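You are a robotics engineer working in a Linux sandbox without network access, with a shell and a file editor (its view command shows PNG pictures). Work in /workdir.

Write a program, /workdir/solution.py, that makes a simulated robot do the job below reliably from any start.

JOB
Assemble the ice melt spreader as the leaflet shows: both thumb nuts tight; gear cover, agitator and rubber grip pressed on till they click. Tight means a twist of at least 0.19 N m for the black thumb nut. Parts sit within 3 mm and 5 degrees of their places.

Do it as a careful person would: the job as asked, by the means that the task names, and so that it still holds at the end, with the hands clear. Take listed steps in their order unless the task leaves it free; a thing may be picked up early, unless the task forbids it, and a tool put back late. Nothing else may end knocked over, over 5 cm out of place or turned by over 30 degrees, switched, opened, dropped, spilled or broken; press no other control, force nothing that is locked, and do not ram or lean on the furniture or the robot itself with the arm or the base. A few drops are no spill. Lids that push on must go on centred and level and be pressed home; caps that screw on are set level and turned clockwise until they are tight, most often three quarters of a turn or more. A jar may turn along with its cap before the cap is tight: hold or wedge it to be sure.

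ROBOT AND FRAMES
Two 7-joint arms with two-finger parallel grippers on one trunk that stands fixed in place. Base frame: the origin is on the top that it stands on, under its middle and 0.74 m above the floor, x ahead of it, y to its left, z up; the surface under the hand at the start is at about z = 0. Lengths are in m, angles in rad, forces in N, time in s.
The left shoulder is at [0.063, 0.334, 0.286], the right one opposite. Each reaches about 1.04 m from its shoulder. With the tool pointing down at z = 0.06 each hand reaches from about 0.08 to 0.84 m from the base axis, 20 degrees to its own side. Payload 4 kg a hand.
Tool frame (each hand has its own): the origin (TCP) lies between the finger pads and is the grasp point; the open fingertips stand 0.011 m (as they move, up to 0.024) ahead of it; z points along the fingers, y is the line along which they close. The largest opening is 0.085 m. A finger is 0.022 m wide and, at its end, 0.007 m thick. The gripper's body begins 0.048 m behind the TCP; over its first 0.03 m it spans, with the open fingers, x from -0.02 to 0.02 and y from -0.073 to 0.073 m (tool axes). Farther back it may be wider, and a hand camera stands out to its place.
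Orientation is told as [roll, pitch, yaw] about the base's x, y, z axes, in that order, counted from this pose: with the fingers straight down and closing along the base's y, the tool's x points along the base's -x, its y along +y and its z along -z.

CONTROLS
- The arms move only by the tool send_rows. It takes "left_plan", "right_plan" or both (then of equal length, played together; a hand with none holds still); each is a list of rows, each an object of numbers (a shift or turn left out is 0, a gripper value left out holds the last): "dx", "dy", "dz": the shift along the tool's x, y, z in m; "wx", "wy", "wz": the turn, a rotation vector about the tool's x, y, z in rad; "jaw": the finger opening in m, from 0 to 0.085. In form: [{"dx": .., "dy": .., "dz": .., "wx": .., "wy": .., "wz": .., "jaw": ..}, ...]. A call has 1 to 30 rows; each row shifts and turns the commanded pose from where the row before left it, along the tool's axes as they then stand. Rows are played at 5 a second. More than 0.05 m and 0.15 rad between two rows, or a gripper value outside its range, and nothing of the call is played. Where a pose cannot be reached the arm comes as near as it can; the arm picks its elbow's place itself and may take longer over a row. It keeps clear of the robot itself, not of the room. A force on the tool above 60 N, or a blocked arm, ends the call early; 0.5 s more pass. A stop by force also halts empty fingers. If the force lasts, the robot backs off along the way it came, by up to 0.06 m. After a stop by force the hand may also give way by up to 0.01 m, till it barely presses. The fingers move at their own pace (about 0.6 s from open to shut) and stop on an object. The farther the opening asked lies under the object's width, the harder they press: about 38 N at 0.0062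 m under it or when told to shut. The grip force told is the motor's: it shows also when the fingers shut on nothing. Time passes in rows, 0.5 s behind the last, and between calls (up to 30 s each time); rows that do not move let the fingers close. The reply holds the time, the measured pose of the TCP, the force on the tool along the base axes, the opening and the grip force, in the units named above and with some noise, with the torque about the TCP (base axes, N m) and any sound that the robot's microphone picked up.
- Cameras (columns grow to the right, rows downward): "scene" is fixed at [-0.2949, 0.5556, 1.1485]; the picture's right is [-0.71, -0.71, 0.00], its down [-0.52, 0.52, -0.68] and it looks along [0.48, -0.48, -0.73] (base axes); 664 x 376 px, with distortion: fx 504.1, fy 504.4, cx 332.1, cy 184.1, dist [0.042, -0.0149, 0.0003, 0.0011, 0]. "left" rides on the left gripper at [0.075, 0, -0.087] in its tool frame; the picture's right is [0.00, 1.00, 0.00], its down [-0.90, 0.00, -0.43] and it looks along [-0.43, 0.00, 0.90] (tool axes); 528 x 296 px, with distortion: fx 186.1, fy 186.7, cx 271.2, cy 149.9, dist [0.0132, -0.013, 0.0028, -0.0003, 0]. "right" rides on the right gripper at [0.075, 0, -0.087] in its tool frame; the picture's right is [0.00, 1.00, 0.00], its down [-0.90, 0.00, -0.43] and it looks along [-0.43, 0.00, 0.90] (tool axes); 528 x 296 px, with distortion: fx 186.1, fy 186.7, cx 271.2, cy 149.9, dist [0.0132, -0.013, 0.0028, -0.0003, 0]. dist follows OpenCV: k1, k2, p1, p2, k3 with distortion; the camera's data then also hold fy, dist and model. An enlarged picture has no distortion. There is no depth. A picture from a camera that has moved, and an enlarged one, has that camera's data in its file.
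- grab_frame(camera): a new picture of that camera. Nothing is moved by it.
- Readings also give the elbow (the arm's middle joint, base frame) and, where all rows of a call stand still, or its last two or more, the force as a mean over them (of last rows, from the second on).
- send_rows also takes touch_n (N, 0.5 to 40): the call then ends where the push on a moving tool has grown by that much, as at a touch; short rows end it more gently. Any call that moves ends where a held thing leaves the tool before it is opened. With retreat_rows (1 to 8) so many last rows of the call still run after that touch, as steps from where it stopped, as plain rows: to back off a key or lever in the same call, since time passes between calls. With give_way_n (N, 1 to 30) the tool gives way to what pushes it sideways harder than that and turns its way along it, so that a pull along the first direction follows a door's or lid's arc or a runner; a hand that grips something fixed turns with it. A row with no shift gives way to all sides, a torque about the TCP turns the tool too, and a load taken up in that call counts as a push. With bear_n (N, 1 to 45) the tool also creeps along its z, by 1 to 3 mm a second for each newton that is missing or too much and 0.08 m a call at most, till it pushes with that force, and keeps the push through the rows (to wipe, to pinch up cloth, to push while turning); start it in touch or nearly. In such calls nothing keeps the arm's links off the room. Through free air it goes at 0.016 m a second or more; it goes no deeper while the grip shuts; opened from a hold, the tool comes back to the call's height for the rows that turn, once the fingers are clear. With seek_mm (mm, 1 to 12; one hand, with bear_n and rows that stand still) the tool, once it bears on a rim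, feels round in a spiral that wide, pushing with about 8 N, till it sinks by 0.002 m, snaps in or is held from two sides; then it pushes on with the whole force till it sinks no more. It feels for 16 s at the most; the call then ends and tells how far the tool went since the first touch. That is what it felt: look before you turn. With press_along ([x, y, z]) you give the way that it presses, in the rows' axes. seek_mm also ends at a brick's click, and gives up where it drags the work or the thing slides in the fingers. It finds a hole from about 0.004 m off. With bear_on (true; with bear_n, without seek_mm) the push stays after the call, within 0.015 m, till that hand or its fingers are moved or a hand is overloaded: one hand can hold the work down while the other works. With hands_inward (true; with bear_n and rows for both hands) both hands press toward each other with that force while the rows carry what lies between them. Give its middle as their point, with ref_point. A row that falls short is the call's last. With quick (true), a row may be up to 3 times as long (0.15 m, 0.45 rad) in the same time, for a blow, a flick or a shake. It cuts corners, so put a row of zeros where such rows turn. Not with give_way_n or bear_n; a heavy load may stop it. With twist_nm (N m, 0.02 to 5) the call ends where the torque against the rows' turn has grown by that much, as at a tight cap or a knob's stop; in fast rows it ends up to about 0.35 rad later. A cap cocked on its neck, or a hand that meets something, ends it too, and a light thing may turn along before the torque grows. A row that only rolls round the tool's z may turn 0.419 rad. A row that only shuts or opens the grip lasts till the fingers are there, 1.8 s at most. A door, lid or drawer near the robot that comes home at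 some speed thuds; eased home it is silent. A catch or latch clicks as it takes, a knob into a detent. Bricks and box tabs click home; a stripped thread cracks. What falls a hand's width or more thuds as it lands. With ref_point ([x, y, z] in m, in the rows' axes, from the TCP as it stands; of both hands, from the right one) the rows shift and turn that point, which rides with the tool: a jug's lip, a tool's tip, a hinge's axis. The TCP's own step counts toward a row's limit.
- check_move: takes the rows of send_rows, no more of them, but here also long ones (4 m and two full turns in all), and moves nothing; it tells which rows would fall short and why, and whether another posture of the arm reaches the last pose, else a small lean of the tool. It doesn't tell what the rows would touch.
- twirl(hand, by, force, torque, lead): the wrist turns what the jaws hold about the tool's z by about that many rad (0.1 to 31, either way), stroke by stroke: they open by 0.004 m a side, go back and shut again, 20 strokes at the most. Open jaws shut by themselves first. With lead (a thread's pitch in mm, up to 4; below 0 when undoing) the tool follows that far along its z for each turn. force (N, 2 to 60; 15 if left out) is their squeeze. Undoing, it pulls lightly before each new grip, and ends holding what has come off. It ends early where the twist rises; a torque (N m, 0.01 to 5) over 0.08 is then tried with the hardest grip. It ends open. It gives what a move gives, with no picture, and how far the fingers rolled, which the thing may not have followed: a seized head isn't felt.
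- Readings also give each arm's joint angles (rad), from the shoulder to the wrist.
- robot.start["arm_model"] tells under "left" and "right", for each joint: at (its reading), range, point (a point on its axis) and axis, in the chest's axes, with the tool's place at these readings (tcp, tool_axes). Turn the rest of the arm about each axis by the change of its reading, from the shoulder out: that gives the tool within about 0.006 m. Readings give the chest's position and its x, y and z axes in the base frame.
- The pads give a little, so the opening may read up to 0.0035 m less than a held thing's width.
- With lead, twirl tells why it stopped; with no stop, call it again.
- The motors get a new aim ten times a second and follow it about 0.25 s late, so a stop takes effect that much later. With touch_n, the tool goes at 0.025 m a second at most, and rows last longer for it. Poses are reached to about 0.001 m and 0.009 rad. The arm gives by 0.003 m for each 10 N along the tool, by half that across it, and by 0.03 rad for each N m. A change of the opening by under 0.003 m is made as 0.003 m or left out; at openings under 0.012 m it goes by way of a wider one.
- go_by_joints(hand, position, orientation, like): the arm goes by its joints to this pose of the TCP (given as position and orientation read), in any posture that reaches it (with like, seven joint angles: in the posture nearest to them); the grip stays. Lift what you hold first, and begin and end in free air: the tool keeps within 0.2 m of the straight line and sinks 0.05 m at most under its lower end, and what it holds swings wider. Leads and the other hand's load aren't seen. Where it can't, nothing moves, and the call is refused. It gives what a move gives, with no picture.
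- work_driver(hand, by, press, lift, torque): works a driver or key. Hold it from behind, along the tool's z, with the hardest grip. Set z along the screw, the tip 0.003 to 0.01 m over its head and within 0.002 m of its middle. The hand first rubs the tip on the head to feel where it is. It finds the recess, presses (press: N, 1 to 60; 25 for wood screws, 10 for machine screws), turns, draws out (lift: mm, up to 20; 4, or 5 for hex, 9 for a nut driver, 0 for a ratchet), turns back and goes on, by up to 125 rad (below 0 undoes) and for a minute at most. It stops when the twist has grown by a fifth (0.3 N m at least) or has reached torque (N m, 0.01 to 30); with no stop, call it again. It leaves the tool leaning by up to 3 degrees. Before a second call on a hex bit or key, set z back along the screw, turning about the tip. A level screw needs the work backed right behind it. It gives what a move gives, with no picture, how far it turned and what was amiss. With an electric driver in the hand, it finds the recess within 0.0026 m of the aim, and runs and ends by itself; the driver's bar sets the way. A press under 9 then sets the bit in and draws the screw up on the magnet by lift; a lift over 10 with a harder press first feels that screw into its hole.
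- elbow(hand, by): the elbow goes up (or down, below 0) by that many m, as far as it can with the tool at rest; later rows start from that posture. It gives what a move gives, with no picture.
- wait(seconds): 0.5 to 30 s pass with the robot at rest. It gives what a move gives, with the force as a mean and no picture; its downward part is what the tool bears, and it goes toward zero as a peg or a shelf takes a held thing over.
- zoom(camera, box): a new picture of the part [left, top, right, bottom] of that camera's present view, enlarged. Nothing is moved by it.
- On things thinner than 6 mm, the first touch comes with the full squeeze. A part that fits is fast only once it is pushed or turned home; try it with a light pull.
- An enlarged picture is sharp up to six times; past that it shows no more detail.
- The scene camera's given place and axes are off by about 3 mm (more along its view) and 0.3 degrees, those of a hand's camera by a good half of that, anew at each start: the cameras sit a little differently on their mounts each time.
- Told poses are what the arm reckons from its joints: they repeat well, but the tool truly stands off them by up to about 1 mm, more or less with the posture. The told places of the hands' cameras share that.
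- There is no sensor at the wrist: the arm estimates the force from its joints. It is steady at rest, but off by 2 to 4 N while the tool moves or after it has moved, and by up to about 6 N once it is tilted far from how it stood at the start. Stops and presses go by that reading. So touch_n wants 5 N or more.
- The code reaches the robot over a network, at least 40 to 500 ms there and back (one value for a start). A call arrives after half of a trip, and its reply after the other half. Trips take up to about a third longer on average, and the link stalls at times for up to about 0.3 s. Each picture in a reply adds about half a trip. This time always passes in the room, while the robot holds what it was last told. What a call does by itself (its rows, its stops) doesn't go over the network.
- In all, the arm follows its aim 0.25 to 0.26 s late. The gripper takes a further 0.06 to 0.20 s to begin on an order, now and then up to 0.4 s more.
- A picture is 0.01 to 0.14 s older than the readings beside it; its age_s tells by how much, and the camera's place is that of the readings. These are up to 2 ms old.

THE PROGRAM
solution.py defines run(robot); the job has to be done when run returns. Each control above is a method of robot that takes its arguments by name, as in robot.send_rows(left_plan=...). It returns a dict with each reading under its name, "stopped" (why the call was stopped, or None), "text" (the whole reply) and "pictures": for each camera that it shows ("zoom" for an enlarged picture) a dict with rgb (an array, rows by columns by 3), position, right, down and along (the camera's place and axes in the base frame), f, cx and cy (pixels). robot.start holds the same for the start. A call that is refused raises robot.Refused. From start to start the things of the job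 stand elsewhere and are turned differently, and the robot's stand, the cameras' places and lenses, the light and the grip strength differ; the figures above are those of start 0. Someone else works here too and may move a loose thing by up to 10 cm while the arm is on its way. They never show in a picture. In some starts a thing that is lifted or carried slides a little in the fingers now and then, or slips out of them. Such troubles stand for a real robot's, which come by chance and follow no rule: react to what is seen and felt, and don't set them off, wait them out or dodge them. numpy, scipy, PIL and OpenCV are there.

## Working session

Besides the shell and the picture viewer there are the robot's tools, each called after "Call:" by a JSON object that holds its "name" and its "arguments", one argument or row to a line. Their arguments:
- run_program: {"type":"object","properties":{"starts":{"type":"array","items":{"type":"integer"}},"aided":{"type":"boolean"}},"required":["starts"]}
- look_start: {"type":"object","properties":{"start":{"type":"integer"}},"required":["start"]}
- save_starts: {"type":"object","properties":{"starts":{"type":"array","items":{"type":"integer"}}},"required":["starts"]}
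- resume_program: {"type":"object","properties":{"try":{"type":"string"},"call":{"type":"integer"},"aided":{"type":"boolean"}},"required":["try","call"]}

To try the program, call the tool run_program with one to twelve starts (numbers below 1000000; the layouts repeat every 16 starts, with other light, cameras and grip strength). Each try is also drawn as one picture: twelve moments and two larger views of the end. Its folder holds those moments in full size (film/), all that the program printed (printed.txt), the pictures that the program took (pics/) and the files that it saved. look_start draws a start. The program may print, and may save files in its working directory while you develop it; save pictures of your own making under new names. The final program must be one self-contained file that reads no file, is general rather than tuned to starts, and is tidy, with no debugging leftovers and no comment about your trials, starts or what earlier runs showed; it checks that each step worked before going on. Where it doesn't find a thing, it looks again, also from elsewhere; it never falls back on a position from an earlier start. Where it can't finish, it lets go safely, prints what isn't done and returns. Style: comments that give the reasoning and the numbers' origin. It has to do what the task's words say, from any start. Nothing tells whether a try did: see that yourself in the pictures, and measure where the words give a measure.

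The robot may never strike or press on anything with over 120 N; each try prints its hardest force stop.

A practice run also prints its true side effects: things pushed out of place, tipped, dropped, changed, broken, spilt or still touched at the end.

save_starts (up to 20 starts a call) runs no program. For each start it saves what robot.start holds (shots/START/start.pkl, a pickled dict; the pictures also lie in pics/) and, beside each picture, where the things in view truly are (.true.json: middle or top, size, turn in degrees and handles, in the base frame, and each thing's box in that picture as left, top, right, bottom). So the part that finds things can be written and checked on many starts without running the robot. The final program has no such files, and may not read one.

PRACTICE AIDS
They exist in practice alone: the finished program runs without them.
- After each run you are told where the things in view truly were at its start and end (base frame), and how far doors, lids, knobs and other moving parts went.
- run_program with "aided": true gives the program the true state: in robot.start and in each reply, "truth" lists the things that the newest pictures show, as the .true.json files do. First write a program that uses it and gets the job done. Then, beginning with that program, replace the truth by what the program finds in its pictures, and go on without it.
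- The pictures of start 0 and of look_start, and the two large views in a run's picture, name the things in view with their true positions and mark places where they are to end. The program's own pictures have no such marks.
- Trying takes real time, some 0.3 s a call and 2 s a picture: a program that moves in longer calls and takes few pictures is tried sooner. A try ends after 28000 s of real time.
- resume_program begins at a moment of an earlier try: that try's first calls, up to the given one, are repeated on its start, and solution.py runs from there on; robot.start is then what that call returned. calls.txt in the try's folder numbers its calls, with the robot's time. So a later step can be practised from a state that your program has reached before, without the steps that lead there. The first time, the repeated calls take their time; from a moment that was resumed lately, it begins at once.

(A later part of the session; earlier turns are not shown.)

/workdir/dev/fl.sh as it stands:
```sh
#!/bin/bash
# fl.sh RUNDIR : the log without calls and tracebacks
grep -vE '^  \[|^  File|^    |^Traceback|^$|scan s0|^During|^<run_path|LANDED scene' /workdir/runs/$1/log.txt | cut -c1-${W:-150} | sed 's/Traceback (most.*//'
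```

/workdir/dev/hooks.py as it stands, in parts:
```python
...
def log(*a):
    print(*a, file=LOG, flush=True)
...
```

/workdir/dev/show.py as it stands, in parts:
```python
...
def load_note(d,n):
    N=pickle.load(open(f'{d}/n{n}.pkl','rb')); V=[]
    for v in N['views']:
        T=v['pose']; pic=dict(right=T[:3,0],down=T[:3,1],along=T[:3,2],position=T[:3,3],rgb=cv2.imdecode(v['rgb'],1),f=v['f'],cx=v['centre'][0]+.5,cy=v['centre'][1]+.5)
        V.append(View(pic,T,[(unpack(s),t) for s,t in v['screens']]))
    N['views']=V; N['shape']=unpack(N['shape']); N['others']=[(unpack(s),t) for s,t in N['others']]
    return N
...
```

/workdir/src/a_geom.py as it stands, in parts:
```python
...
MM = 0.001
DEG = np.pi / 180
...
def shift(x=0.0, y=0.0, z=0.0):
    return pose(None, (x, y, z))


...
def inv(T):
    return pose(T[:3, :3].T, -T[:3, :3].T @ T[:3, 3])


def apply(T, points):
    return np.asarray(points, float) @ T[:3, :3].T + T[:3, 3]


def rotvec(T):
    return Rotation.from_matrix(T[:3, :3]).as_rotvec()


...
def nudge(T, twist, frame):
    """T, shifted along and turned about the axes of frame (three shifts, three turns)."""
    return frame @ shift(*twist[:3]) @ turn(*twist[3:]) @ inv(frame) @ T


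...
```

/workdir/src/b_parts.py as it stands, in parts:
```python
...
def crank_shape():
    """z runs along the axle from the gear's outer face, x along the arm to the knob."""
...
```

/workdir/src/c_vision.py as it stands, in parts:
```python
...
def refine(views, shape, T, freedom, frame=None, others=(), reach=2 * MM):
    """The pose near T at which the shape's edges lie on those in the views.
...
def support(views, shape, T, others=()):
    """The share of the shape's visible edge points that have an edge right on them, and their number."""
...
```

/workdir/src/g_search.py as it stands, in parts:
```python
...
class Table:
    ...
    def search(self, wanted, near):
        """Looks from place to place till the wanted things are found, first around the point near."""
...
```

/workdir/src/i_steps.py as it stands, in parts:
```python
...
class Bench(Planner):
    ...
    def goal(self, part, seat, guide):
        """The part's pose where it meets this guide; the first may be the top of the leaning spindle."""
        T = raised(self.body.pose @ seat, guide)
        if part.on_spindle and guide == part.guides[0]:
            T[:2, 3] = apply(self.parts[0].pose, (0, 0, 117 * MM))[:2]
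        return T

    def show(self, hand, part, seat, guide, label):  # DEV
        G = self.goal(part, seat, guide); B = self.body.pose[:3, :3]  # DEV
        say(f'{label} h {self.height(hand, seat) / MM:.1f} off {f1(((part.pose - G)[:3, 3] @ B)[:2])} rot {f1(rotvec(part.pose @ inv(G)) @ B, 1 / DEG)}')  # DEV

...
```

```bash
cd /workdir && cat src/e_motion.py
```

```text
# ---------------------------------------------------------------- moving

class Trouble(Exception):
    """A step did not go as it should; it is tried again from what is then seen."""


class Askew(Trouble):
    """The part sits so badly in the fingers that it has to be put down and taken anew."""


class Refusal(Trouble):
    """The robot would not make a move."""


class Thing:
    """Something in the room, with its pose once that is known."""

    def __init__(self, name, shape, margin=2 * MM):
        self.name, self.shape, self.margin = name, shape, margin
        self.pose = None
        self.set_shape(shape)

    def set_shape(self, shape):
        self.shape, self.outline, self.corners = shape, shape.outline(), np.vstack(shape.solids())
        self.middle = (self.outline.min(0) + self.outline.max(0)) / 2
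        self.radius = np.linalg.norm(self.outline - self.middle, axis=1).max() + 5 * MM

    def centre(self, T=None):
        return apply(self.pose if T is None else T, self.middle)


class Room:
    """All that the hands must keep off."""

    def __init__(self):
        self.things = []
        self.wall = None        # a pose on the table's far edge whose x axis points into the wall

    def clearance(self, balls, skip=()):
        """The least free space around these balls, less each obstacle's margin; 0.05 m at most."""
        centres, radii = balls[:, :3], balls[:, 3]
        # Only the fingertips have any business near the table.
        least = min(0.05, np.min(centres[:, 2] - radii - 0.2 * (radii - 4 * MM)))
        if self.wall is not None:
            # A shelf juts out from the wall to 0.11 m before the table's edge, from 0.55 m up.
            # The wall's direction is taken from the leaflet, which stands askew by up to 5 degrees;
            # the 2 cm of free air on all long ways cover part of that doubt.
            local = apply(inv(self.wall), centres)
            ahead = -local[:, 0] - np.maximum(0.08 * np.abs(local[:, 1]) - 0.02, 0)
            shelf = np.hypot(np.maximum(ahead - 0.115, 0), np.maximum(0.54 - centres[:, 2], 0))
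            least = min(least, np.min(np.minimum(ahead + 0.01, shelf) - radii))
        for thing in self.things:
            if thing.pose is None or thing in skip:
                continue
            near = np.linalg.norm(centres - thing.centre(), axis=1) - radii - thing.radius - thing.margin < least
            if near.any():
                gaps = thing.shape.distance(apply(inv(thing.pose), centres[near])) - radii[near]
                least = min(least, gaps.min() - thing.margin)
        return least


def gap(a, b):
    """The least distance between two sets of balls."""
    return float(np.min(cdist(a[:, :3], b[:, :3]) - a[:, 3:] - b[:, 3]))


class Hand:
    """One arm with its gripper and camera."""

    def __init__(self, robot, name, room):
        self.robot, self.name, self.room, self.other = robot, name, room, None
        start = robot.start
        chest = pose(np.array(start['chest axes'], float).T, start['chest position'])
        self.arm = Kinematics(start['arm_model'][name], chest)
        column = Thing(name + ' column', Shape().tube(47, 0, 335), 6 * MM)
        column.pose = shift(*self.arm.shoulder[:2])
        self.column = column
        self.shoulder = np.r_[self.arm.shoulder, 0.06][None]       # a ball that stays even when the arm leans away
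        room.things.append(column)
        self.lens = View(start['pictures'][name])
        self.held, self.hold = None, None   # the part in the fingers, and its pose in the tool frame
        self.grasp, self.first_hold = None, None    # the hold as it was planned, and as it first came out
        self.calibrated, self.refused = False, []   # refused: postures, each with that of the other arm
        self.note(start)
        self.aim, self.jaw, self.settled = self.tool, WIDE, True
        self.mount = inv(self.tool) @ self.lens.pose        # the camera's pose in the tool frame

    # -- readings

    def note(self, reply):
        self.reply = reply
        angles = Rotation.from_euler('xyz', reply[self.name + '_orientation'])
        self.tool = pose(angles.as_matrix(), reply[self.name + '_position']) @ DOWN
        self.q = np.array(reply[self.name + '_joint angles'], float)
        self.width = reply[self.name + '_width']
        self.force, self.twist = np.array(reply[self.name + '_ft_force'], float), reply[self.name + '_torque'][2]
        if self.held:
            self.held.pose = self.tool @ self.hold

    def call(self, control, **arguments):
        try:
            reply = getattr(self.robot, control)(**arguments)
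        except self.robot.Refused as refusal:
            raise Refusal(f'the {self.name} arm refused {control}: {refusal}') from None
        # A snap is told once, in whichever reply comes next; a picture's reply has no readings.
        if self.held and 'snap' in reply.get('heard', ''):
            self.held.clicked = True
        if control not in ('grab_frame', 'zoom'):
            self.note(reply)
            self.other.note(reply)
            self.settled = False
        trace(self, control, arguments, reply)  # DEV
        if 'blocked' in str(reply.get('stopped')):
            self.aim = self.tool
            raise Trouble(f'the {self.name} arm was blocked')
        # The jaws are told to go well under a part's width, and only the part keeps them from it.
        if self.held and self.width < self.jaw + 1.2 * MM:
            part, self.held, self.aim = self.held, None, self.tool
            dropped(self, part, reply)  # DEV
            part.fall()
            raise Trouble(f'the {part.name} has slipped out')
        return reply

    def settle(self):
        """The arm creeps on by some 0.5 mm after a call has returned."""
        if not self.settled:
            self.call('wait', seconds=0.5)
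        self.settled = True

    # -- looking

    def screens(self, tool, jaw, load=None):
        """What hides the room from the hand's camera: the fingers and a load (shape, pose in the tool)."""
        return [(finger_screen(jaw), tool)] + ([(load[0], tool @ load[1])] if load else [])

    def held_shape(self):
        return self.held.squeezed(self.hold[1, :3], self.width)

    def load(self):
        return (self.held_shape(), self.hold) if self.held else None

    def camera(self, tool, jaw, load=None):
        """The camera as it would be with the tool there."""
        return Camera(tool @ self.mount, self.lens.f, self.lens.centre, self.lens.size,
                      self.screens(tool, jaw, load))

    def look(self, points=None, border=0.0):
        """A new picture: the whole view, or enlarged to hold these points with a border around."""
        self.settle()
        if points is None:
            picture = self.call('grab_frame', camera=self.name)['pictures'][self.name]
        else:
            box = zoom_box(self.camera(self.tool, self.width), points, border)
            picture = self.call('zoom', camera=self.name, box=box)['pictures']['zoom']
        # The camera's told place stands about 1 mm off the tool's, so it is reckoned from the tool.
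        view = View(picture, self.tool @ self.mount, self.screens(self.tool, self.width, self.load()))
        keep(view, picture)  # DEV
        return view

    def calibrate(self):
        """Finds how the camera truly sits on the hand, from the empty fingers that it sees."""
        if self.calibrated or self.held:
            return
        pads = pad_shape(self.width)
        views = [self.look(apply(self.tool, (0, side * (self.width / 2 + 3 * MM), -0.008)), 0.018) for side in (-1, 1)]
        for view in views:
            view.screens = []
        eye = views[0].pose
        guess = sweep(views, pads, [self.tool], grid(8 * MM, 0.7 * MM, np.eye(3)), 0.7 * MM)[0][1]
        T = refine(views, pads, guess, (2 * MM,) * 3 + (0.004,) * 3, eye, reach=1 * MM)
        note('pads', support(views, pads, T)[0], T, self.tool, views, pads, ())  # DEV
        if support(views, pads, T)[0] > 0.8:
            self.mount, self.calibrated = inv(T) @ eye, True

    # -- checking moves beforehand

    def balls(self, q, jaw):
        """The tool's pose and the balls of the arm; the first three lie at its own column."""
        tool, links = self.arm.link_balls(q)
        hand = hand_balls(round(jaw, 3))
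        return tool, np.vstack([links, np.c_[apply(tool, hand[:, :3]), hand[:, 3]]])

    def clearance(self, q, jaw, skip=(), load=None, avoid=None):
        """The least free space around the arm, and around a load (thing, pose in the tool), in posture q."""
        tool, balls = self.balls(q, jaw)
        skip = [*skip, self.held]
        least = min(self.room.clearance(balls[9:], skip), self.room.clearance(balls[:9], skip + [self.column]),
                    gap(balls[16:], balls[:7]))
        if load:
            points = apply(tool @ load[1], load[0].outline)
            points = np.c_[points, np.full(len(points), 4 * MM)]
            least = min(least, self.room.clearance(points, skip + [load[0]]), gap(points, balls[:9]))
            balls = np.vstack([balls, points])
        if avoid is not None:
            least = min(least, gap(balls, avoid) - 0.02)
        return least

    def line_clearance(self, poses, jaw, skip=()):
        """The least free space along straight moves through poses; negative if the arm can't follow."""
        least, last = 1.0, None
        for A, B in zip(poses, poses[1:]):
            count = 2 + int(norm(B[:3, 3] - A[:3, 3]) / 0.025)
            for share in np.linspace(0, 1, count)[(0 if last is None else 1):]:
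                # The margin leaves room for the elbow, which wanders a little in straight moves.
                q = self.arm.solve(between(A, B, share), 0.15)
                if q is None or (last is not None and np.abs(q - last).max() > 1.0):
                    return -1.0
                least, last = min(least, self.clearance(q, jaw, skip, avoid=self.other.shoulder)), q
                if least < 0:
                    return least
        return least

    # -- moves

    def move(self, goal, step=0.03, jaw=None, still=0, **options):
        """Goes straight to goal, in rows of at most step, and stands still for some rows more."""
        start = self.aim
        count = max(1, int(np.ceil(max(norm(goal[:3, 3] - start[:3, 3]) / step, norm(rotvec(inv(start) @ goal)) / 0.1))))
        poses = [between(start, goal, i / count) for i in range(count + 1)]
        rows = [dict(zip(('dx', 'dy', 'dz', 'wx', 'wy', 'wz'), np.r_[D[:3, 3], rotvec(D)].tolist()))
                for D in (inv(A) @ B for A, B in zip(poses, poses[1:]))] + [{'dz': 0.0}] * still
        if jaw is not None:
            rows[0]['jaw'] = self.jaw = float(jaw)
        for first in range(0, len(rows), 30):
            reply = self.call('send_rows', **{self.name + '_plan': rows[first:first + 30]}, **options)
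            if reply['stopped']:
                break
        # Rows count from the commanded pose; a stop or a press sets that to where the tool is.
        self.aim = self.tool if reply['stopped'] or 'bear_n' in options else goal
        self.settled = still >= 3 and not reply['stopped']
        return reply

    def reach(self, goal, step=5 * MM, point=(0, 0, 0), within=1.5 * MM, force=8):
        """Goes straight to goal through free air, and corrects until this point of the tool is there."""
        for attempt in range(4):
            if self.move(goal, step, still=3, touch_n=force)['stopped']:
                raise Trouble(f'the {self.name} hand met something: {self.reply["stopped"]}')
            miss = apply(self.tool, point) - apply(goal, point)
            twist = rotvec(self.tool @ inv(goal))
            if norm(miss) > 12 * MM or norm(twist) > 0.1:
                self.aim = self.tool
                raise Trouble(f'the {self.name} arm fell short')
            if norm(miss[:2]) < within and abs(miss[2]) < 1.5 * MM and norm(twist) < 0.012:
                break
            # The arm lands on a grid of about 1 mm and 0.01 rad, so a full correction overshoots.
            if attempt < 3:
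                self.aim = pose(turn(*twist * (norm(twist) > 0.009))[:3, :3] @ goal[:3, :3], goal[:3, 3] + 0.7 * miss)

    def jaws(self, opening):
        self.jaw = float(np.clip(opening, 0, WIDE))
        return self.call('send_rows', **{self.name + '_plan': [{'jaw': self.jaw}, {'dz': 0.0}, {'dz': 0.0}]})

    def follow(self, path):
        """Goes by the joints through these postures."""
        for end in path:
            # Short legs leave the robot no choice of its own about the way between.
            count = 1 + int(np.abs((end - self.q) * (1, 1, 1, 0.8, 0.6, 0.6, 0.25)).max() / 0.9)
            for q in np.linspace(self.q, end, count + 1)[1:]:
                self.leg(q)

    def leg(self, q, splits=2):
        """Goes to the posture q. Where the robot finds no way there, it often finds one for each half."""
        goal = self.arm.forward(q)[0]
        angles = Rotation.from_matrix((goal @ DOWN)[:3, :3]).as_euler('xyz')
        try:
            reply = self.call('go_by_joints', hand=self.name, position=goal[:3, 3].tolist(),
                              orientation=angles.tolist(), like=q.tolist())
        except Refusal:
            log('REFUSED', f1(self.q, 1, 2), '->', f1(q, 1, 2), traceback.format_exc().split('refused go_by_joints')[-1].strip()[:200])  # DEV
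            if not splits:
                self.refused.append((q, self.other.q))
                raise
            self.leg((self.q + q) / 2, splits - 1)
            return self.leg(q, splits - 1)
        if reply['stopped'] or norm(self.tool[:3, 3] - goal[:3, 3]) > 0.01:
            self.aim = self.tool
            raise Trouble(f'the {self.name} arm was stopped on its way: {reply["stopped"]}')
        self.aim = goal

    def rests(self):
        """Postures with the hand high, all round: from leaning right back to hanging 0.4 m out, and
        stretched upward, which gets an arm past the shelf where its shoulder stands close to the wall."""
        bends = ((-0.85, 1.7, 1.85), (-0.35, 2.1, 1.39), (-0.05, 1.95, 1.24), (0.3, 1.55, 1.29), (-0.55, 0.6, 0.4))
        return [np.array([azimuth, rise, 0, bend, 0, flex, 0]) * self.arm.signs
                for azimuth in np.arange(-165, 166, 15) * DEG for rise, bend, flex in bends]

    def route(self, goal, other):
        """The shortest chain of postures to goal through free air, with the other arm in posture other."""
        avoid = self.other.balls(other, self.other.width)[1]
        refused = [q for q, theirs in self.refused if norm(theirs - other) < 0.3]

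        @functools.lru_cache(None)
        def room(q):
            return self.clearance(np.array(q), self.width, load=self.held and (self.held, self.hold), avoid=avoid)

        ends = [(self.arm.forward(q)[0], room(tuple(q))) for q in (self.q, goal)]

        def roomy(q):
            """2 cm of free air; less only close to an end of the way that has less itself."""
            tool = self.arm.forward(q)[0][:3, 3]
            if any(norm(q - bad) < min(0.2, 0.5 * norm(self.q - bad)) for bad in refused):
                return False
            return room(tuple(q)) >= min([0.02] + [left - 2 * MM + 0.15 * norm(tool - T[:3, 3]) for T, left in ends])

        def free(a, b):
            count = 2 + int(np.abs((b - a) * (0.8, 0.8, 0.5, 0.6, 0.3, 0.3, 0.12)).max() / 0.02)
            return all(roomy(a + (b - a) * i / count) for i in sorted(range(1, count), key=lambda i: -(i & -i)))

        if norm(goal - self.q) < 0.02 or free(self.q, goal):
            return [goal]
        nearby = [self.arm.solve(shift(z=z) @ T) for T, _ in ends for z in (-0.04, 0.05, 0.11, 0.2)]
        nodes = np.array([self.q, goal] + [q for q in nearby + self.rests() if q is not None and roomy(q)])
        lengths = 0.3 + np.linalg.norm((nodes[:, None] - nodes) * (1, 1, 1, 1, 0.5, 0.5, 0.15), axis=2)
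        lengths[0, 1], good = np.inf, set()
        # Legs are checked only once the shortest chain uses them.
        for _ in range(500):
            before = dijkstra(lengths, indices=0, return_predecessors=True)[1]
            if before[1] < 0:
                break
            chain = [1]
            while chain[0] != 0:
                chain.insert(0, before[chain[0]])
            for leg in zip(chain, chain[1:]):
                if leg not in good and not free(*nodes[list(leg)]):
                    lengths[leg] = lengths[leg[::-1]] = np.inf
                    break
                good.add(leg)
            else:
                return list(nodes[chain[1:]])
        return None

    def retreats(self, postures):
        """Where this arm may wait while the other one takes these postures, the best place first.
        None stands for where it is."""
        wanted = np.vstack([self.other.balls(q, WIDE)[1][::2] for q in postures])
        present = self.other.balls(self.other.q, WIDE)[1]

        def room(q):
            """The shoulder cannot get out of the way, so the free space counts only farther out."""
            balls = self.balls(q, self.width)[1]
            return min(gap(balls[3:], wanted), 0.06 + 3 * gap(balls[1:3], wanted))

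        # Each arm keeps to its own side, where it is seldom in the way.
        spots = [(min(room(q), 0.16) - 0.1 * abs(q[1] + 0.85) - 0.03 * abs(q[0]) - 0.1 * (abs(q[3]) < 1), q)
                 for q in self.rests() if room(q) > 0.05 and self.clearance(q, self.width, avoid=present) > 0.02]
        # Neighbours tend to fail alike, so only places that differ are kept.
        chosen = []
        for _, q in sorted(spots, key=FIRST, reverse=True):
            chosen += [q] * all(norm(q - kept) > 0.7 for kept in chosen)
        return [None] * (room(self.q) > 0.09) + chosen[:8]

    def travel(self, T, later=()):
        """Goes to the pose T through free air; the other arm makes way for it and for later poses."""
        wanted = [self.arm.solve(pose) for pose in (T, *later)]
        if wanted[0] is None:
            raise Trouble(f'the {self.name} arm cannot reach its goal')
        for drawn_in in (False, True):
            for spot in self.other.retreats([q for q in wanted if q is not None]):
                mine = self.route(wanted[0], self.other.q if spot is None else spot)
                theirs = [] if spot is None or mine is None else self.other.route(spot, self.q)
                if mine is not None and theirs is not None:
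                    # The robot has its own idea of a free way; where it refuses one, the next is tried.
                    with contextlib.suppress(Refusal):
                        self.other.follow(theirs)
                        return self.follow(mine)
            # The arms may block each other; then this one draws in first.
            paths = (self.route(spot, self.other.q) for spot in self.retreats([self.other.q]) if spot is not None)
            self.follow([] if drawn_in else next(filter(None, paths), []))
        stuck(self, wanted)  # DEV
        raise Trouble(f'the {self.name} arm finds no free way')


def strain(hand, q):
    """A cost for postures near the ends of the joints' ranges, or with the arm stretched or folded."""
    free = np.minimum(q - hand.arm.limits[:, 0], hand.arm.limits[:, 1] - q)
    return float(6 * np.sum(np.maximum(0.6 - free, 0) ** 2) + 0.5 * (abs(q[3]) - 1.7) ** 2)


def zoom_box(camera, points, border):
    """The part of the camera's view that holds these points; beyond six times it gains no detail."""
    pixels = camera.project(np.atleast_2d(points))
    low, high = np.clip(pixels.min(0), 0, camera.size), np.clip(pixels.max(0), 0, camera.size)
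    span = high - low + 2 * border / camera.pixel(np.mean(np.atleast_2d(points), axis=0))
    half = camera.size / 2 * np.clip((span / camera.size).max(), 1 / 6, 0.98)
    middle = np.clip((low + high) / 2, half, camera.size - half)
    return np.r_[middle - half, middle + half].tolist()
```

```bash
cd /workdir && W=170 dev/fl.sh 074_start333 | awk '/== gear crank/{p=1} p{print; n++} n>40{exit}'; awk '/== gear crank/{p=1} p{print; n++} n>90{exit}' runs/074_start333/log.txt | grep -E '^  \[' | tail -28 | cut -c1-170; cat dev/tail12.py
```

```text
== gear crank: carried by right, tilts 35 36 w 14 cost 3.4 to 520 98 lean 69 -> 69
n36 gear crank s0.81 d 0.0 -0.6 2.0 r 0.0 0.0 0.2
n37 gear crank s0.77 d 0.2 0.2 0.1 r 0.4 0.0 0.2
n38 gear crank s0.84 d -0.1 0.6 -0.3 r -0.6 0.4 1.8
width 13.9 of 14.5
n39 gripped s0.86 d 0.1 0.1 -0.1 r 0.2 0.1 0.3
n40 hold s0.88 d -0.1 0.1 -0.5 r -0.1 0.9 0.7
== gear crank: right, tilt 1 cost 2.3
n41 gear crank s0.87 d 1.6 -1.6 1.2 r 0.5 -0.3 -1.7
n42 gear crank s0.87 d 0.2 0.2 0.2 r 0.0 -0.1 -0.0
n43 gear crank s0.90 d 0.2 0.2 0.1 r -0.1 -0.1 -0.0
width 13.9 of 14.5
n44 gripped s0.84 d 0.1 0.1 0.1 r -0.2 0.1 -0.1
n45 hold s0.77 d 0.0 -0.0 -0.1 r 0.2 0.0 -0.0
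n46 body s0.90 d -0.3 0.5 0.2 r -0.1 -0.1 0.0
n47 body s0.90 d -0.1 0.1 0.2 r -0.0 -0.1 0.0
  8 free h 5.6 off 1.0 -0.2 rot -0.2 0.0 -0.0
n48 body s0.71 d 0.6 0.0 0.5 r -0.0 0.0 -0.1
n49 hold SLID s0.79 d -0.8 -0.1 -8.7 r 0.1 -8.1 0.1
  seen h 13.4 off 2.7 -0.1 rot -0.3 8.0 0.1
  8 free h 3.9 off 0.9 0.4 rot 0.0 0.2 -0.1
seat h 3.5 off 1.2 0.4 rot 0.0 0.3 0.1
n50 body s0.85 d -1.0 0.1 0.2 r 0.1 0.2 0.1
n51 check s0.78 d 0.4 -0.7 2.4 r 0.2 0.8 0.6
checked 0.5 -0.7 2.4 rot 0.2 0.8 0.6
== gear cover: right, tilt 20 cost 1.5
n52 gear cover s0.83 d -1.0 0.1 0.1 r 0.3 -0.3 0.2
  flip lead 0.23 err -0 1 1 yaw 0
n53 gear cover s0.78 d 0.3 0.0 -0.2 r -0.1 0.1 0.1
n54 gear cover s0.81 d 0.1 0.2 -0.1 r 0.2 -0.0 -0.1
width 68.4 of 68.0
n55 gripped s0.76 d 0.2 -0.0 0.0 r -0.1 0.4 -0.2
n56 hold SLID s0.80 d -0.2 0.2 3.1 r -0.4 -1.7 0.2
n57 body s0.83 d 0.5 -0.2 0.0 r 0.0 -0.1 -0.1
n58 spindle s0.92 d 0.0 -0.0 -0.0 r -0.1 0.1 -0.0
n59 body s0.81 d -0.0 0.1 0.0 r 0.0 -0.1 0.0
n60 spindle s0.92 d 0.0 -0.1 -0.0 r -0.0 0.0 -0.0
  68 free h 64.2 off 0.2 0.4 rot -0.1 0.1 -0.0
n61 body s0.74 d 0.0 -0.3 0.5 r -0.1 0.0 -0.2
n62 hold s0.89 d -0.3 0.1 0.3 r -0.1 -0.4 -0.2
  seen h 13.4 off -1.0 0.5 rot 0.0 0.4 0.4
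  [108] t183 r go_by_joints  p 362.6 -295.7 209.1 F -2 0 0 Tz 0.08 w 13.9  
  [113] t187 r send_rows {'touch_n': 8} p 382.1 -294.0 203.9 F -3 -2 -0 Tz 0.01 w 13.9  
  [114] t193 r send_rows {'touch_n': 8} p 381.7 -293.9 84.3 F -2 -1 2 Tz 0.03 w 13.9  
  [117] t196 r send_rows {'touch_n': 8} p 382.3 -293.9 67.4 F -1 -1 6 Tz 0.01 w 13.9  
  [118] t199 r send_rows {'touch_n': 6} p 383.5 -294.0 61.7 F 1 -1 6 Tz 0.01 w 13.9  
  [123] t203 r send_rows {'touch_n': 8} p 379.6 -294.1 69.8 F 0 -2 1 Tz -0.32 w 13.9  
  [124] t204 r send_rows {'touch_n': 8} p 380.5 -294.4 69.2 F -2 -1 2 Tz -0.31 w 13.9  
  [125] t206 r send_rows {'touch_n': 6} p 381.4 -293.7 62.2 F -1 -2 4 Tz -0.18 w 13.9  
  [126] t208 r send_rows {'touch_n': 6} p 381.8 -293.6 61.7 F -1 -2 2 Tz -0.11 w 13.9 stopped in row 4 (right hand): TOUCH 
  [127] t209 r send_rows  p 380.8 -293.4 61.7 F -2 -1 0 Tz -0.09 w 20.8  
  [128] t210 r send_rows  p 381.0 -293.8 71.5 F -3 -0 -0 Tz -0.13 w 20.8  
  [129] t211 r send_rows  p 380.3 -294.1 121.8 F -1 -0 2 Tz -0.14 w 20.8  
  [133] t215 r send_rows  p 380.3 -294.1 121.7 F -2 -0 -1 Tz -0.12 w 84.8  
  [134] t219 r go_by_joints  p 352.3 -116.4 118.8 F -1 -3 3 Tz -0.10 w 84.8  
  [135] t220 r send_rows  p 352.4 -116.8 119.0 F -1 -3 3 Tz -0.08 w 84.8  
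  [138] t225 r send_rows {'touch_n': 8} p 351.1 -117.0 64.7 F -1 -1 3 Tz 0.15 w 84.8  
  [140] t228 r send_rows {'touch_n': 8} p 351.1 -116.6 29.0 F -2 -2 4 Tz -0.04 w 84.8  
  [142] t230 r send_rows  p 351.2 -116.5 29.2 F -2 -2 3 Tz -0.05 w 68.4  
  [145] t233 r send_rows  p 350.6 -117.0 49.8 F -1 -2 0 Tz -0.21 w 68.4  
  [146] t234 r send_rows  p 350.3 -116.7 120.0 F -2 -3 -1 Tz -0.23 w 68.4  
  [147] t237 r go_by_joints  p 260.2 -299.4 237.7 F 0 0 -0 Tz 0.00 w 68.4  
  [148] t238 r go_by_joints  p 260.6 -299.3 188.4 F -2 -2 1 Tz 0.01 w 68.4  
  [153] t243 r send_rows {'touch_n': 8} p 300.9 -297.6 186.3 F -3 -1 1 Tz -0.12 w 68.4  
  [154] t245 r send_rows {'touch_n': 8} p 300.3 -297.6 170.3 F -2 -3 3 Tz -0.11 w 68.4  
  [157] t249 r send_rows {'touch_n': 8} p 300.4 -297.4 153.2 F -3 -3 1 Tz -0.02 w 68.4  
  [158] t251 r send_rows {'touch_n': 8} p 300.4 -297.8 152.1 F -3 -2 2 Tz 0.01 w 68.4  
  [159] t253 r send_rows {'touch_n': 6} p 300.9 -297.6 146.0 F -3 -1 2 Tz 0.05 w 68.4  
  [160] t257 r send_rows {'touch_n': 6} p 300.2 -297.4 95.6 F -2 -2 2 Tz -0.05 w 68.4  

def run(robot):
    b = restore(robot, '074_start333', 129)
    hand = b.hands[1]; crank = b.parts[1]
    for t in robot.grab_frame(camera='right')['truth']:
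        if t['name'] in ('gear crank', 'spreader body', 'gear spindle'): print(t)
    hand.jaws(WIDE); hand.move(raised(hand.aim, 0.05))
    T = b.body.pose @ crank.seat
    side_views(b, hand, apply(T, (0, 0, 0.03)), (90, -90, 120, 60), 35, 0.17, 0.05, crank.shape, T)
```

```bash
cd /workdir && for d in runs/07[24]_start* runs/06[0-9]_start3*; do [ -f $d/log.txt ] || continue; echo -n "$(basename $d): "; W=120 dev/fl.sh $(basename $d) | awk '/== gear crank/{p=1} /== gear cover/{p=0} p' | grep -E '== gear crank|^  8 |^seat|^checked|SLID' | tr '\n' '|' | sed 's/gear crank//g; s/ off [^|]*rot/ rot/g' | cut -c1-330; echo; done
```

```text
072_start303: 
074_start324: == : carried by left, tilts 20 16 w 14 cost 1.8 to 441 99 lean 69 -> 69|== : right, tilt 1 cost 3.2|  8 free h 3.9 rot 0.1 -0.1 -0.1|seat h 0.8 rot 0.1 0.2 -0.1|checked 0.7 -0.1 2.1 rot 0.9 0.5 -0.2|

074_start325: == : right, tilt 12 cost 2.3|  8 free h 3.4 rot 0.0 0.2 0.2|seat h 1.5 rot 0.0 0.3 0.2|checked 0.2 -0.1 2.1 rot 0.5 0.8 -0.1|

074_start326: == : carried by right, tilts 16 11 w 14 cost 0.7 to 308 -45 lean 68 -> 69|== : left, tilt 1 cost 2.0|  8 free h 3.8 rot -0.1 -0.3 0.2|seat h 0.3 rot -0.0 0.0 0.2|checked 0.2 0.6 1.1 rot 1.0 0.9 -0.5|

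074_start327: == : right, tilt 1 cost 2.1|  8 free h 4.3 rot -0.2 -0.1 -0.0|seat h 0.6 rot -0.1 0.0 -0.0|checked -0.6 0.4 0.3 rot 0.3 0.6 -0.3|

074_start328: == : left, tilt 21 cost 1.0|== : right, tilt 13 cost 2.6|  8 free h 3.6 rot 0.0 0.2 -0.0|seat h 1.4 rot 0.0 0.5 0.0|checked -0.1 -0.5 1.8 rot -0.5 0.2 -0.2|

074_start329: == : right, tilt 10 cost 2.4|  8 free h 3.7 rot 0.2 -0.1 -0.2|seat h 1.6 rot 0.2 -0.0 -0.2|checked 0.1 -0.3 3.4 rot 0.0 1.7 -0.1|

074_start330: == : carried by left, tilts 1 1 w 14 cost 0.0 to 235 84 lean 69 -> 69|== : right, tilt 1 cost 2.3|  8 free h 4.3 rot 0.3 -0.0 -0.1|seat h 2.5 rot 0.3 0.4 -0.2|checked 0.7 0.0 2.3 rot 1.3 -0.5 -0.2|

074_start331: == : right, tilt 10 cost 2.2|  8 free h 3.5 rot -0.1 -0.1 0.0|seat h 1.8 rot -0.0 0.1 -0.0|checked 0.4 0.3 2.1 rot -0.9 -0.3 0.2|

074_start332: == : right, tilt 10 cost 3.4|  8 free h 3.0 rot 0.0 -0.1 0.2|seat h 0.0 rot 0.0 -0.0 0.2|checked -0.4 0.0 0.5 rot -0.3 0.4 0.0|

074_start333: == : carried by right, tilts 35 36 w 14 cost 3.4 to 520 98 lean 69 -> 69|== : right, tilt 1 cost 2.3|  8 free h 5.6 rot -0.2 0.0 -0.0|n49 hold SLID s0.79 d -0.8 -0.1 -8.7 r 0.1 -8.1 0.1|  8 free h 3.9 rot 0.0 0.2 -0.1|seat h 3.5 rot 0.0 0.3 0.1|checked 0.5 -0.7 2.4 rot 0.2 0.8 0.6|

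074_start334: == : right, tilt 0 cost 0.9|  8 free h 4.0 rot -0.2 -0.0 0.1|seat h 2.2 rot -0.2 0.1 0.1|checked 0.3 0.1 1.4 rot 0.5 0.6 0.1|

074_start335: == : right, tilt 1 cost 1.3|  8 free h 4.3 rot -0.0 0.1 -0.0|seat h 2.5 rot -0.0 0.2 -0.0|checked 0.2 -0.1 2.7 rot -0.1 -1.5 -0.0|

060_start305: 
061_start309: 
062_start310: 
063_start312: == : right, tilt 12 cost 2.8|  8 free h 4.9 rot -0.1 0.1 -0.1|seat h 1.3 rot -0.1 0.1 -0.1|checked -0.6 -0.3 2.5 rot -1.1 0.4 -0.4|

063_start313: == : right, tilt 10 cost 2.4|== : right, tilt 10 cost 2.7|  8 free h 3.1 rot 0.3 0.2 0.1|seat h 2.1 rot 0.1 0.3 0.2|checked -0.4 -0.0 2.8 rot 0.1 1.5 -0.1|

063_start314: == : detour by left, tilt 1 cost 4.0 to 275 84|== : right, tilt 1 cost 2.3|  8 free h 4.5 rot 0.1 0.3 -0.1|seat h 1.3 rot 0.1 0.4 -0.0|checked 0.5 -0.2 1.9 rot 1.0 -0.4 -0.1|

063_start315: == : right, tilt 10 cost 2.1|  8 free h 4.1 rot -0.0 0.3 0.1|seat h 2.1 rot -0.1 0.4 0.0|checked 0.3 -0.2 1.9 rot -1.0 -0.3 0.1|

063_start316: == : right, tilt 10 cost 3.5|  8 free h 2.4 rot 0.0 -0.1 0.2|seat h 0.4 rot 0.0 0.2 0.1|checked -0.1 0.1 1.1 rot -0.8 1.0 -0.3|

063_start317: == : detour by right, tilt 35 cost inf to 520 99|== : right, tilt 1 cost 2.3|== : detour by left, tilt 13 cost 4.9 to 605 111|

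063_start318: == : right, tilt 1 cost 0.9|  8 free h 4.1 rot 0.2 0.2 0.0|seat h 2.2 rot 0.2 0.6 0.1|checked -0.1 0.6 2.0 rot 0.4 1.0 -0.1|

063_start319: == : right, tilt 3 cost 1.2|  8 free h 3.9 rot -0.3 0.0 0.2|seat h 2.6 rot -0.0 0.4 0.0|checked -0.1 -0.4 2.2 rot -0.2 -1.1 -0.1|

063_start320: == : detour by left, tilt 9 cost inf to 276 147|== : right, tilt 1 cost 3.0|  8 free h 4.0 rot -0.0 0.3 0.1|seat h 1.6 rot -0.0 0.3 0.1|checked -0.1 0.4 3.4 rot 1.5 -0.1 0.2|

063_start321: == : detour by right, tilt 20 cost inf to 318 145|== : left, tilt 11 cost 2.2|  8 free h 3.0 rot 0.1 -0.0 -0.3|seat h 1.6 rot 0.1 0.1 -0.3|checked 0.1 -0.5 2.3 rot -0.1 0.8 -0.1|

063_start322: == : right, tilt 0 cost 1.1|  8 free h 3.8 rot -0.0 0.3 -0.1|seat h 0.5 rot -0.0 0.3 -0.2|checked -0.4 0.1 0.9 rot -0.5 -0.3 -0.4|

063_start323: == : left, tilt 2 cost 1.1|  8 free h 4.0 rot -0.0 0.0 0.2|seat h 2.3 rot -0.0 0.2 0.2|checked 0.4 0.4 1.0 rot -0.9 0.2 0.2|

064_start316: 
065_start317: == : carried by left, tilts 50 53 w 6 cost 3.8 to 595 149 lean 106 -> 69|== : carried by left, tilts 47 53 w 6 cost 3.8 to 596 148 lean 99 -> 69|== : carried by right, tilts 1 1 w 14 cost 0.0 to 605 120 lean 69 -> 69|== : right, tilt 1 cost 2.2|  8 free h 4.0 rot -0.1 0.1 0.0|seat h 0.4 rot -0.1 0.1 0.0|checked -0.6 0.5 0.2 rot 

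066_start317: 
067_start320: 
068_start320: 
069_start320: 
```

```bash
cd /workdir && cat dev/t9.py; sed -n 1,222p src/c_vision.py | grep -n -A6 '^def ' | grep -vE '^--$' | cut -c1-170 | head -90; grep -n -A4 'def nudge\|def spun\|def grid\|def roll\|def bearing' src/a_geom.py
```

```text
# offline: refit the two-view notes of fallen parts. usage: t9.py rundir n...
exec(open('/workdir/dev/show.py').read().split("if __name__")[0])
import time
def say(*a): pass
d=rundir(sys.argv[1]); ims=[]
class Off(Table):
    def __init__(s,N): s.N=N
    def known(s):
        out=[]
        for sh,T in s.N['others']: t=Thing('x',sh); t.pose=T; out.append(t)
        return out
    def around(s,part,spot): return s.N['others']
    def top(s): return np.vstack([v.on_level(np.array([(x,y) for x in range(10,520,30) for y in range(10,290,30)],float),0) for v in s.N['views']])
for n in sys.argv[2:]:
    N=load_note(d,n); part=[p for p in part_list() if p.name==N['label'][7:]][0]; part.pose=np.eye(4); part.fall()
    v=N['views']; b=Off(N); t=time.time()
    spot=N['before'][:3,3] if lean(N['before'])==0 else apply(N['before'],part.mark()).mean(0)
    T=b.fit_fallen(part,v,spot)
    shares=[best_fit([c],part.shape,[T],(MM,MM,MM,0,0,0),part.fit_frame,N['others'])[0] for c in v]
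    print(n,part.name,np.round(shares,2),'lean %.0f roll %.0f low %.1f'%(lean(T)/DEG,roll(T)/DEG,apply(T,part.corners)[:,2].min()/MM),np.round(part.centre(T)/MM),'ok' if b.grounded(part,T,N['others']) is not None else 'REJECT','%.0fs'%(time.time()-t),flush=True)
    ims+=[draw(c,[(part.shape,T)],N['others'],0.7,label=n) for c in v]
sheet(ims,4)
121:def twist_rows(view, world, normals, frame):
122-    """How far each point moves along its normal in the picture for a small twist about frame."""
123-    local = (world - view.eye) @ view.pose[:3, :3]
124-    pull = np.c_[normals, -(normals * local[:, :2]).sum(1) / local[:, 2]] * view.f / local[:, 2:]
125-    pull = pull @ view.pose[:3, :3].T
126-    return np.c_[pull @ frame[:3, :3], np.cross(world - frame[:3, 3], pull) @ frame[:3, :3]]
127-
129:def matches(view, shape, T, reach, others=()):
130-    """Edge points (base frame), normals, offsets to the edges found and weights, within reach metres."""
131-    points, pixels, normals = view.edges(shape, T, others)
132-    if len(points) == 0:
133-        return points, normals, np.zeros(0), np.zeros(0)
134-    reach = max(reach / view.pixel(T[:3, 3]), 1.5)
135-    offset, strength = view.nearest_edges(pixels, normals, reach)
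140:def trust(view, weight, T, reach):
141-    """Weights for a fit. Neighbouring edge points share their errors (bevels, shading), so a whole
142-    picture counts as some 25 measurements of 0.2 mm each, and as less while the match is rough."""
143-    return weight * 25 / (weight.sum() + 25) * (view.pixel(T[:3, 3]) / max(0.2 * MM, reach / 8)) ** 2
144-
145-
146:def refine(views, shape, T, freedom, frame=None, others=(), reach=2 * MM):
147-    """The pose near T at which the shape's edges lie on those in the views.
148-
149-    freedom tells how far the thing may be off in each of the six ways of frame (by default the
150-    base axes, set at the thing); 0 locks a way."""
151-    frame = shift(*T[:3, 3]) if frame is None else frame
152-    freedom = np.array(freedom, float)
167:def support(views, shape, T, others=()):
168-    """The share of the shape's visible edge points that have an edge right on them, and their number."""
169-    good = total = 0
170-    for view in views:
171-        _, _, offset, weight = matches(view, shape, T, 1.0 * MM, others)
172-        good += np.sum((weight > 0) & (np.abs(offset) < max(1.0, 0.5 * MM / view.pixel(T[:3, 3]))))
173-        total += len(offset)
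177:def evidence(views, shape, T, others=()):
178-    """The edge points seen, less those missed. Unlike the share, it favours the pose that explains more."""
179-    share, count = support(views, shape, T, others)
180-    return (2 * share - 1.1) * count
181-
182-
183:def sweep(views, shape, guesses, shifts, step, others=(), keep=3):
184-    """The best few poses, with their scores, among all guesses tried with all shifts (spaced by step)."""
185-    found = []
186-    for T in guesses:
187-        score, count = np.zeros(len(shifts)), 0
188-        for view in views:
189-            points, _, normals = view.edges(shape, T, others)
201:def best_fit(views, shape, guesses, freedom, frame, others, reach=2 * MM):
202-    """The best of the guesses once refined, as (share of edges seen, pose). frame gives a pose's pivot."""
203-    found = []
204-    for guess in guesses:
205-        T = refine(views, shape, guess, freedom, frame(guess), others, reach)
206-        share, count = support(views, shape, T, others)
207-        found.append((share * count / (count + 5), T))
211:def locate(views, shape, T, freedom, frame, radius, spins=(0.0,), others=()):
212-    """The best fit within radius of T, turned by about one of the spins."""
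213-    step = max(radius / 8, 1.5 * MM)
214-    found = sweep(views, shape, [spun(T, angle, frame(T)[:3, 3]) for angle in spins], grid(radius, step), step, others, 2)
215-    return best_fit(views, shape, [T] + [guess for _, guess in found], freedom, frame, others, max(step, 2 * MM))
216-
217-
218:def grid(radius, step, axes=np.eye(3)[:2]):
219-    """Shifts along the axes, spaced by step, within radius."""
220-    ticks = np.arange(-int(radius / step), int(radius / step) + 1) * step
221-    shifts = np.array(list(itertools.product(ticks, repeat=len(axes)))) @ np.array(axes)
222-    return shifts[np.linalg.norm(shifts, axis=1) <= radius * 1.001]
69:def bearing(T):
70-    """The direction of a pose's z axis, seen from above."""
71-    return float(np.arctan2(T[1, 2], T[0, 2]))
72-
73-
74:def roll(T):
75-    """How far a pose that leans is turned about its own z axis; at zero its x axis points downward."""
76-    return float(np.arctan2(T[2, 1], -T[2, 0]))
77-
78-
--
88:def nudge(T, twist, frame):
89-    """T, shifted along and turned about the axes of frame (three shifts, three turns)."""
90-    return frame @ shift(*twist[:3]) @ turn(*twist[3:]) @ inv(frame) @ T
91-
92-
--
97:def spun(T, angle, centre):
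98-    """T, turned about the vertical through centre."""
99-    return nudge(T, (0, 0, 0, 0, 0, angle), shift(*centre))
100-
101-
```

```bash
cd /workdir && cat > dev/t10.py <<'EOF'
# offline: tilted hypotheses for the crank's check
exec(open('/workdir/dev/show.py').read().split("if __name__")[0])
import re
for d in sorted(glob.glob('/workdir/runs/074_start*')+glob.glob('/workdir/runs/063_start*')):
    L=open(d+'/log.txt').read()
    if '== gear crank' not in L: continue
    m=re.search(r'n(\d+) check',L[L.index('== gear crank'):])
    if not m: continue
    N=load_note(d,m[1]); goal=N['before']; v=N['views']; sh=crank_shape(); out=[]
    for a in (0,4,8,12):
        G=nudge(goal,(0,0,0,0,a*DEG,0),goal@shift(z=52*MM))
        T=refine(v,sh,G,(0.7*MM,0.7*MM,2*MM,.03,.03,.1),shift(*apply(G,(0,0,.046))),N['others'])
        out.append('%.2f z%.1f r%.1f'%(support(v,sh,T,N['others'])[0],(T-goal)[2,3]/MM,(rotvec(T@inv(goal))@N['axes'][:3,:3])[1]/DEG))
    print(d[-12:],' | '.join(out))
EOF
python3 dev/t10.py
```

```text
063_start312 0.90 z2.6 r1.1 | 0.89 z2.9 r1.3 | 0.77 z6.3 r4.3 | 0.66 z11.1 r11.4
063_start313 0.84 z2.9 r1.5 | 0.84 z3.2 r1.7 | 0.71 z8.0 r5.8 | 0.68 z9.9 r8.1
063_start314 0.89 z1.9 r1.1 | 0.92 z3.0 r1.5 | 0.81 z8.5 r6.1 | 0.77 z10.0 r7.9
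063_start315 0.89 z1.9 r1.0 | 0.91 z2.2 r1.1 | 0.84 z6.2 r5.4 | 0.74 z8.9 r8.5
063_start316 0.90 z1.1 r1.1 | 0.90 z1.2 r1.2 | 0.79 z9.1 r8.9 | 0.76 z10.5 r10.5
063_start318 0.86 z2.1 r1.1 | 0.85 z3.4 r1.6 | 0.77 z9.0 r6.6 | 0.79 z11.9 r9.9
063_start319 0.95 z2.3 r1.1 | 0.94 z3.1 r1.5 | 0.85 z6.2 r4.9 | 0.86 z8.0 r7.0
063_start320 0.89 z3.4 r1.5 | 0.90 z3.7 r1.6 | 0.81 z9.1 r6.1 | 0.68 z11.9 r11.2
063_start321 0.87 z2.3 r0.8 | 0.87 z2.7 r1.0 | 0.73 z6.1 r5.8 | 0.75 z7.2 r9.9
063_start322 0.89 z0.8 r0.5 | 0.89 z1.3 r0.7 | 0.83 z5.2 r6.8 | 0.85 z6.3 r8.3
063_start323 0.80 z1.0 r0.9 | 0.81 z1.7 r1.1 | 0.76 z5.9 r6.4 | 0.73 z9.2 r9.9
074_start324 0.87 z2.1 r1.0 | 0.86 z2.4 r1.2 | 0.79 z7.0 r6.2 | 0.75 z11.1 r10.1
074_start325 0.90 z2.1 r1.0 | 0.89 z2.5 r1.1 | 0.80 z6.9 r5.2 | 0.69 z9.4 r11.1
074_start326 0.80 z1.1 r0.9 | 0.79 z1.2 r1.0 | 0.68 z8.4 r6.9 | 0.71 z12.3 r13.3
074_start327 0.91 z0.3 r0.2 | 0.91 z0.4 r0.3 | 0.73 z7.3 r6.0 | 0.78 z12.9 r13.4
074_start328 0.88 z1.9 r0.6 | 0.89 z2.3 r0.8 | 0.75 z5.7 r4.2 | 0.73 z9.0 r12.6
074_start329 0.80 z3.5 r1.7 | 0.77 z3.9 r1.9 | 0.75 z7.6 r5.0 | 0.65 z10.1 r12.8
074_start330 0.81 z2.4 r1.5 | 0.83 z3.4 r1.8 | 0.74 z8.1 r5.8 | 0.70 z10.4 r10.8
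074_start331 0.89 z2.1 r0.9 | 0.89 z2.5 r1.1 | 0.79 z7.3 r5.6 | 0.73 z7.7 r8.1
074_start332 0.96 z0.5 r0.4 | 0.95 z0.6 r0.5 | 0.82 z8.4 r8.8 | 0.78 z9.4 r9.7
074_start333 0.75 z2.4 r0.8 | 0.71 z4.0 r3.6 | 0.88 z12.1 r9.1 | 0.87 z12.2 r9.3
074_start334 0.93 z1.4 r0.8 | 0.94 z1.8 r1.0 | 0.85 z6.1 r5.7 | 0.87 z8.8 r7.8
074_start335 0.95 z2.7 r1.5 | 0.93 z3.4 r1.8 | 0.84 z6.1 r3.8 | 0.77 z9.7 r9.7
```

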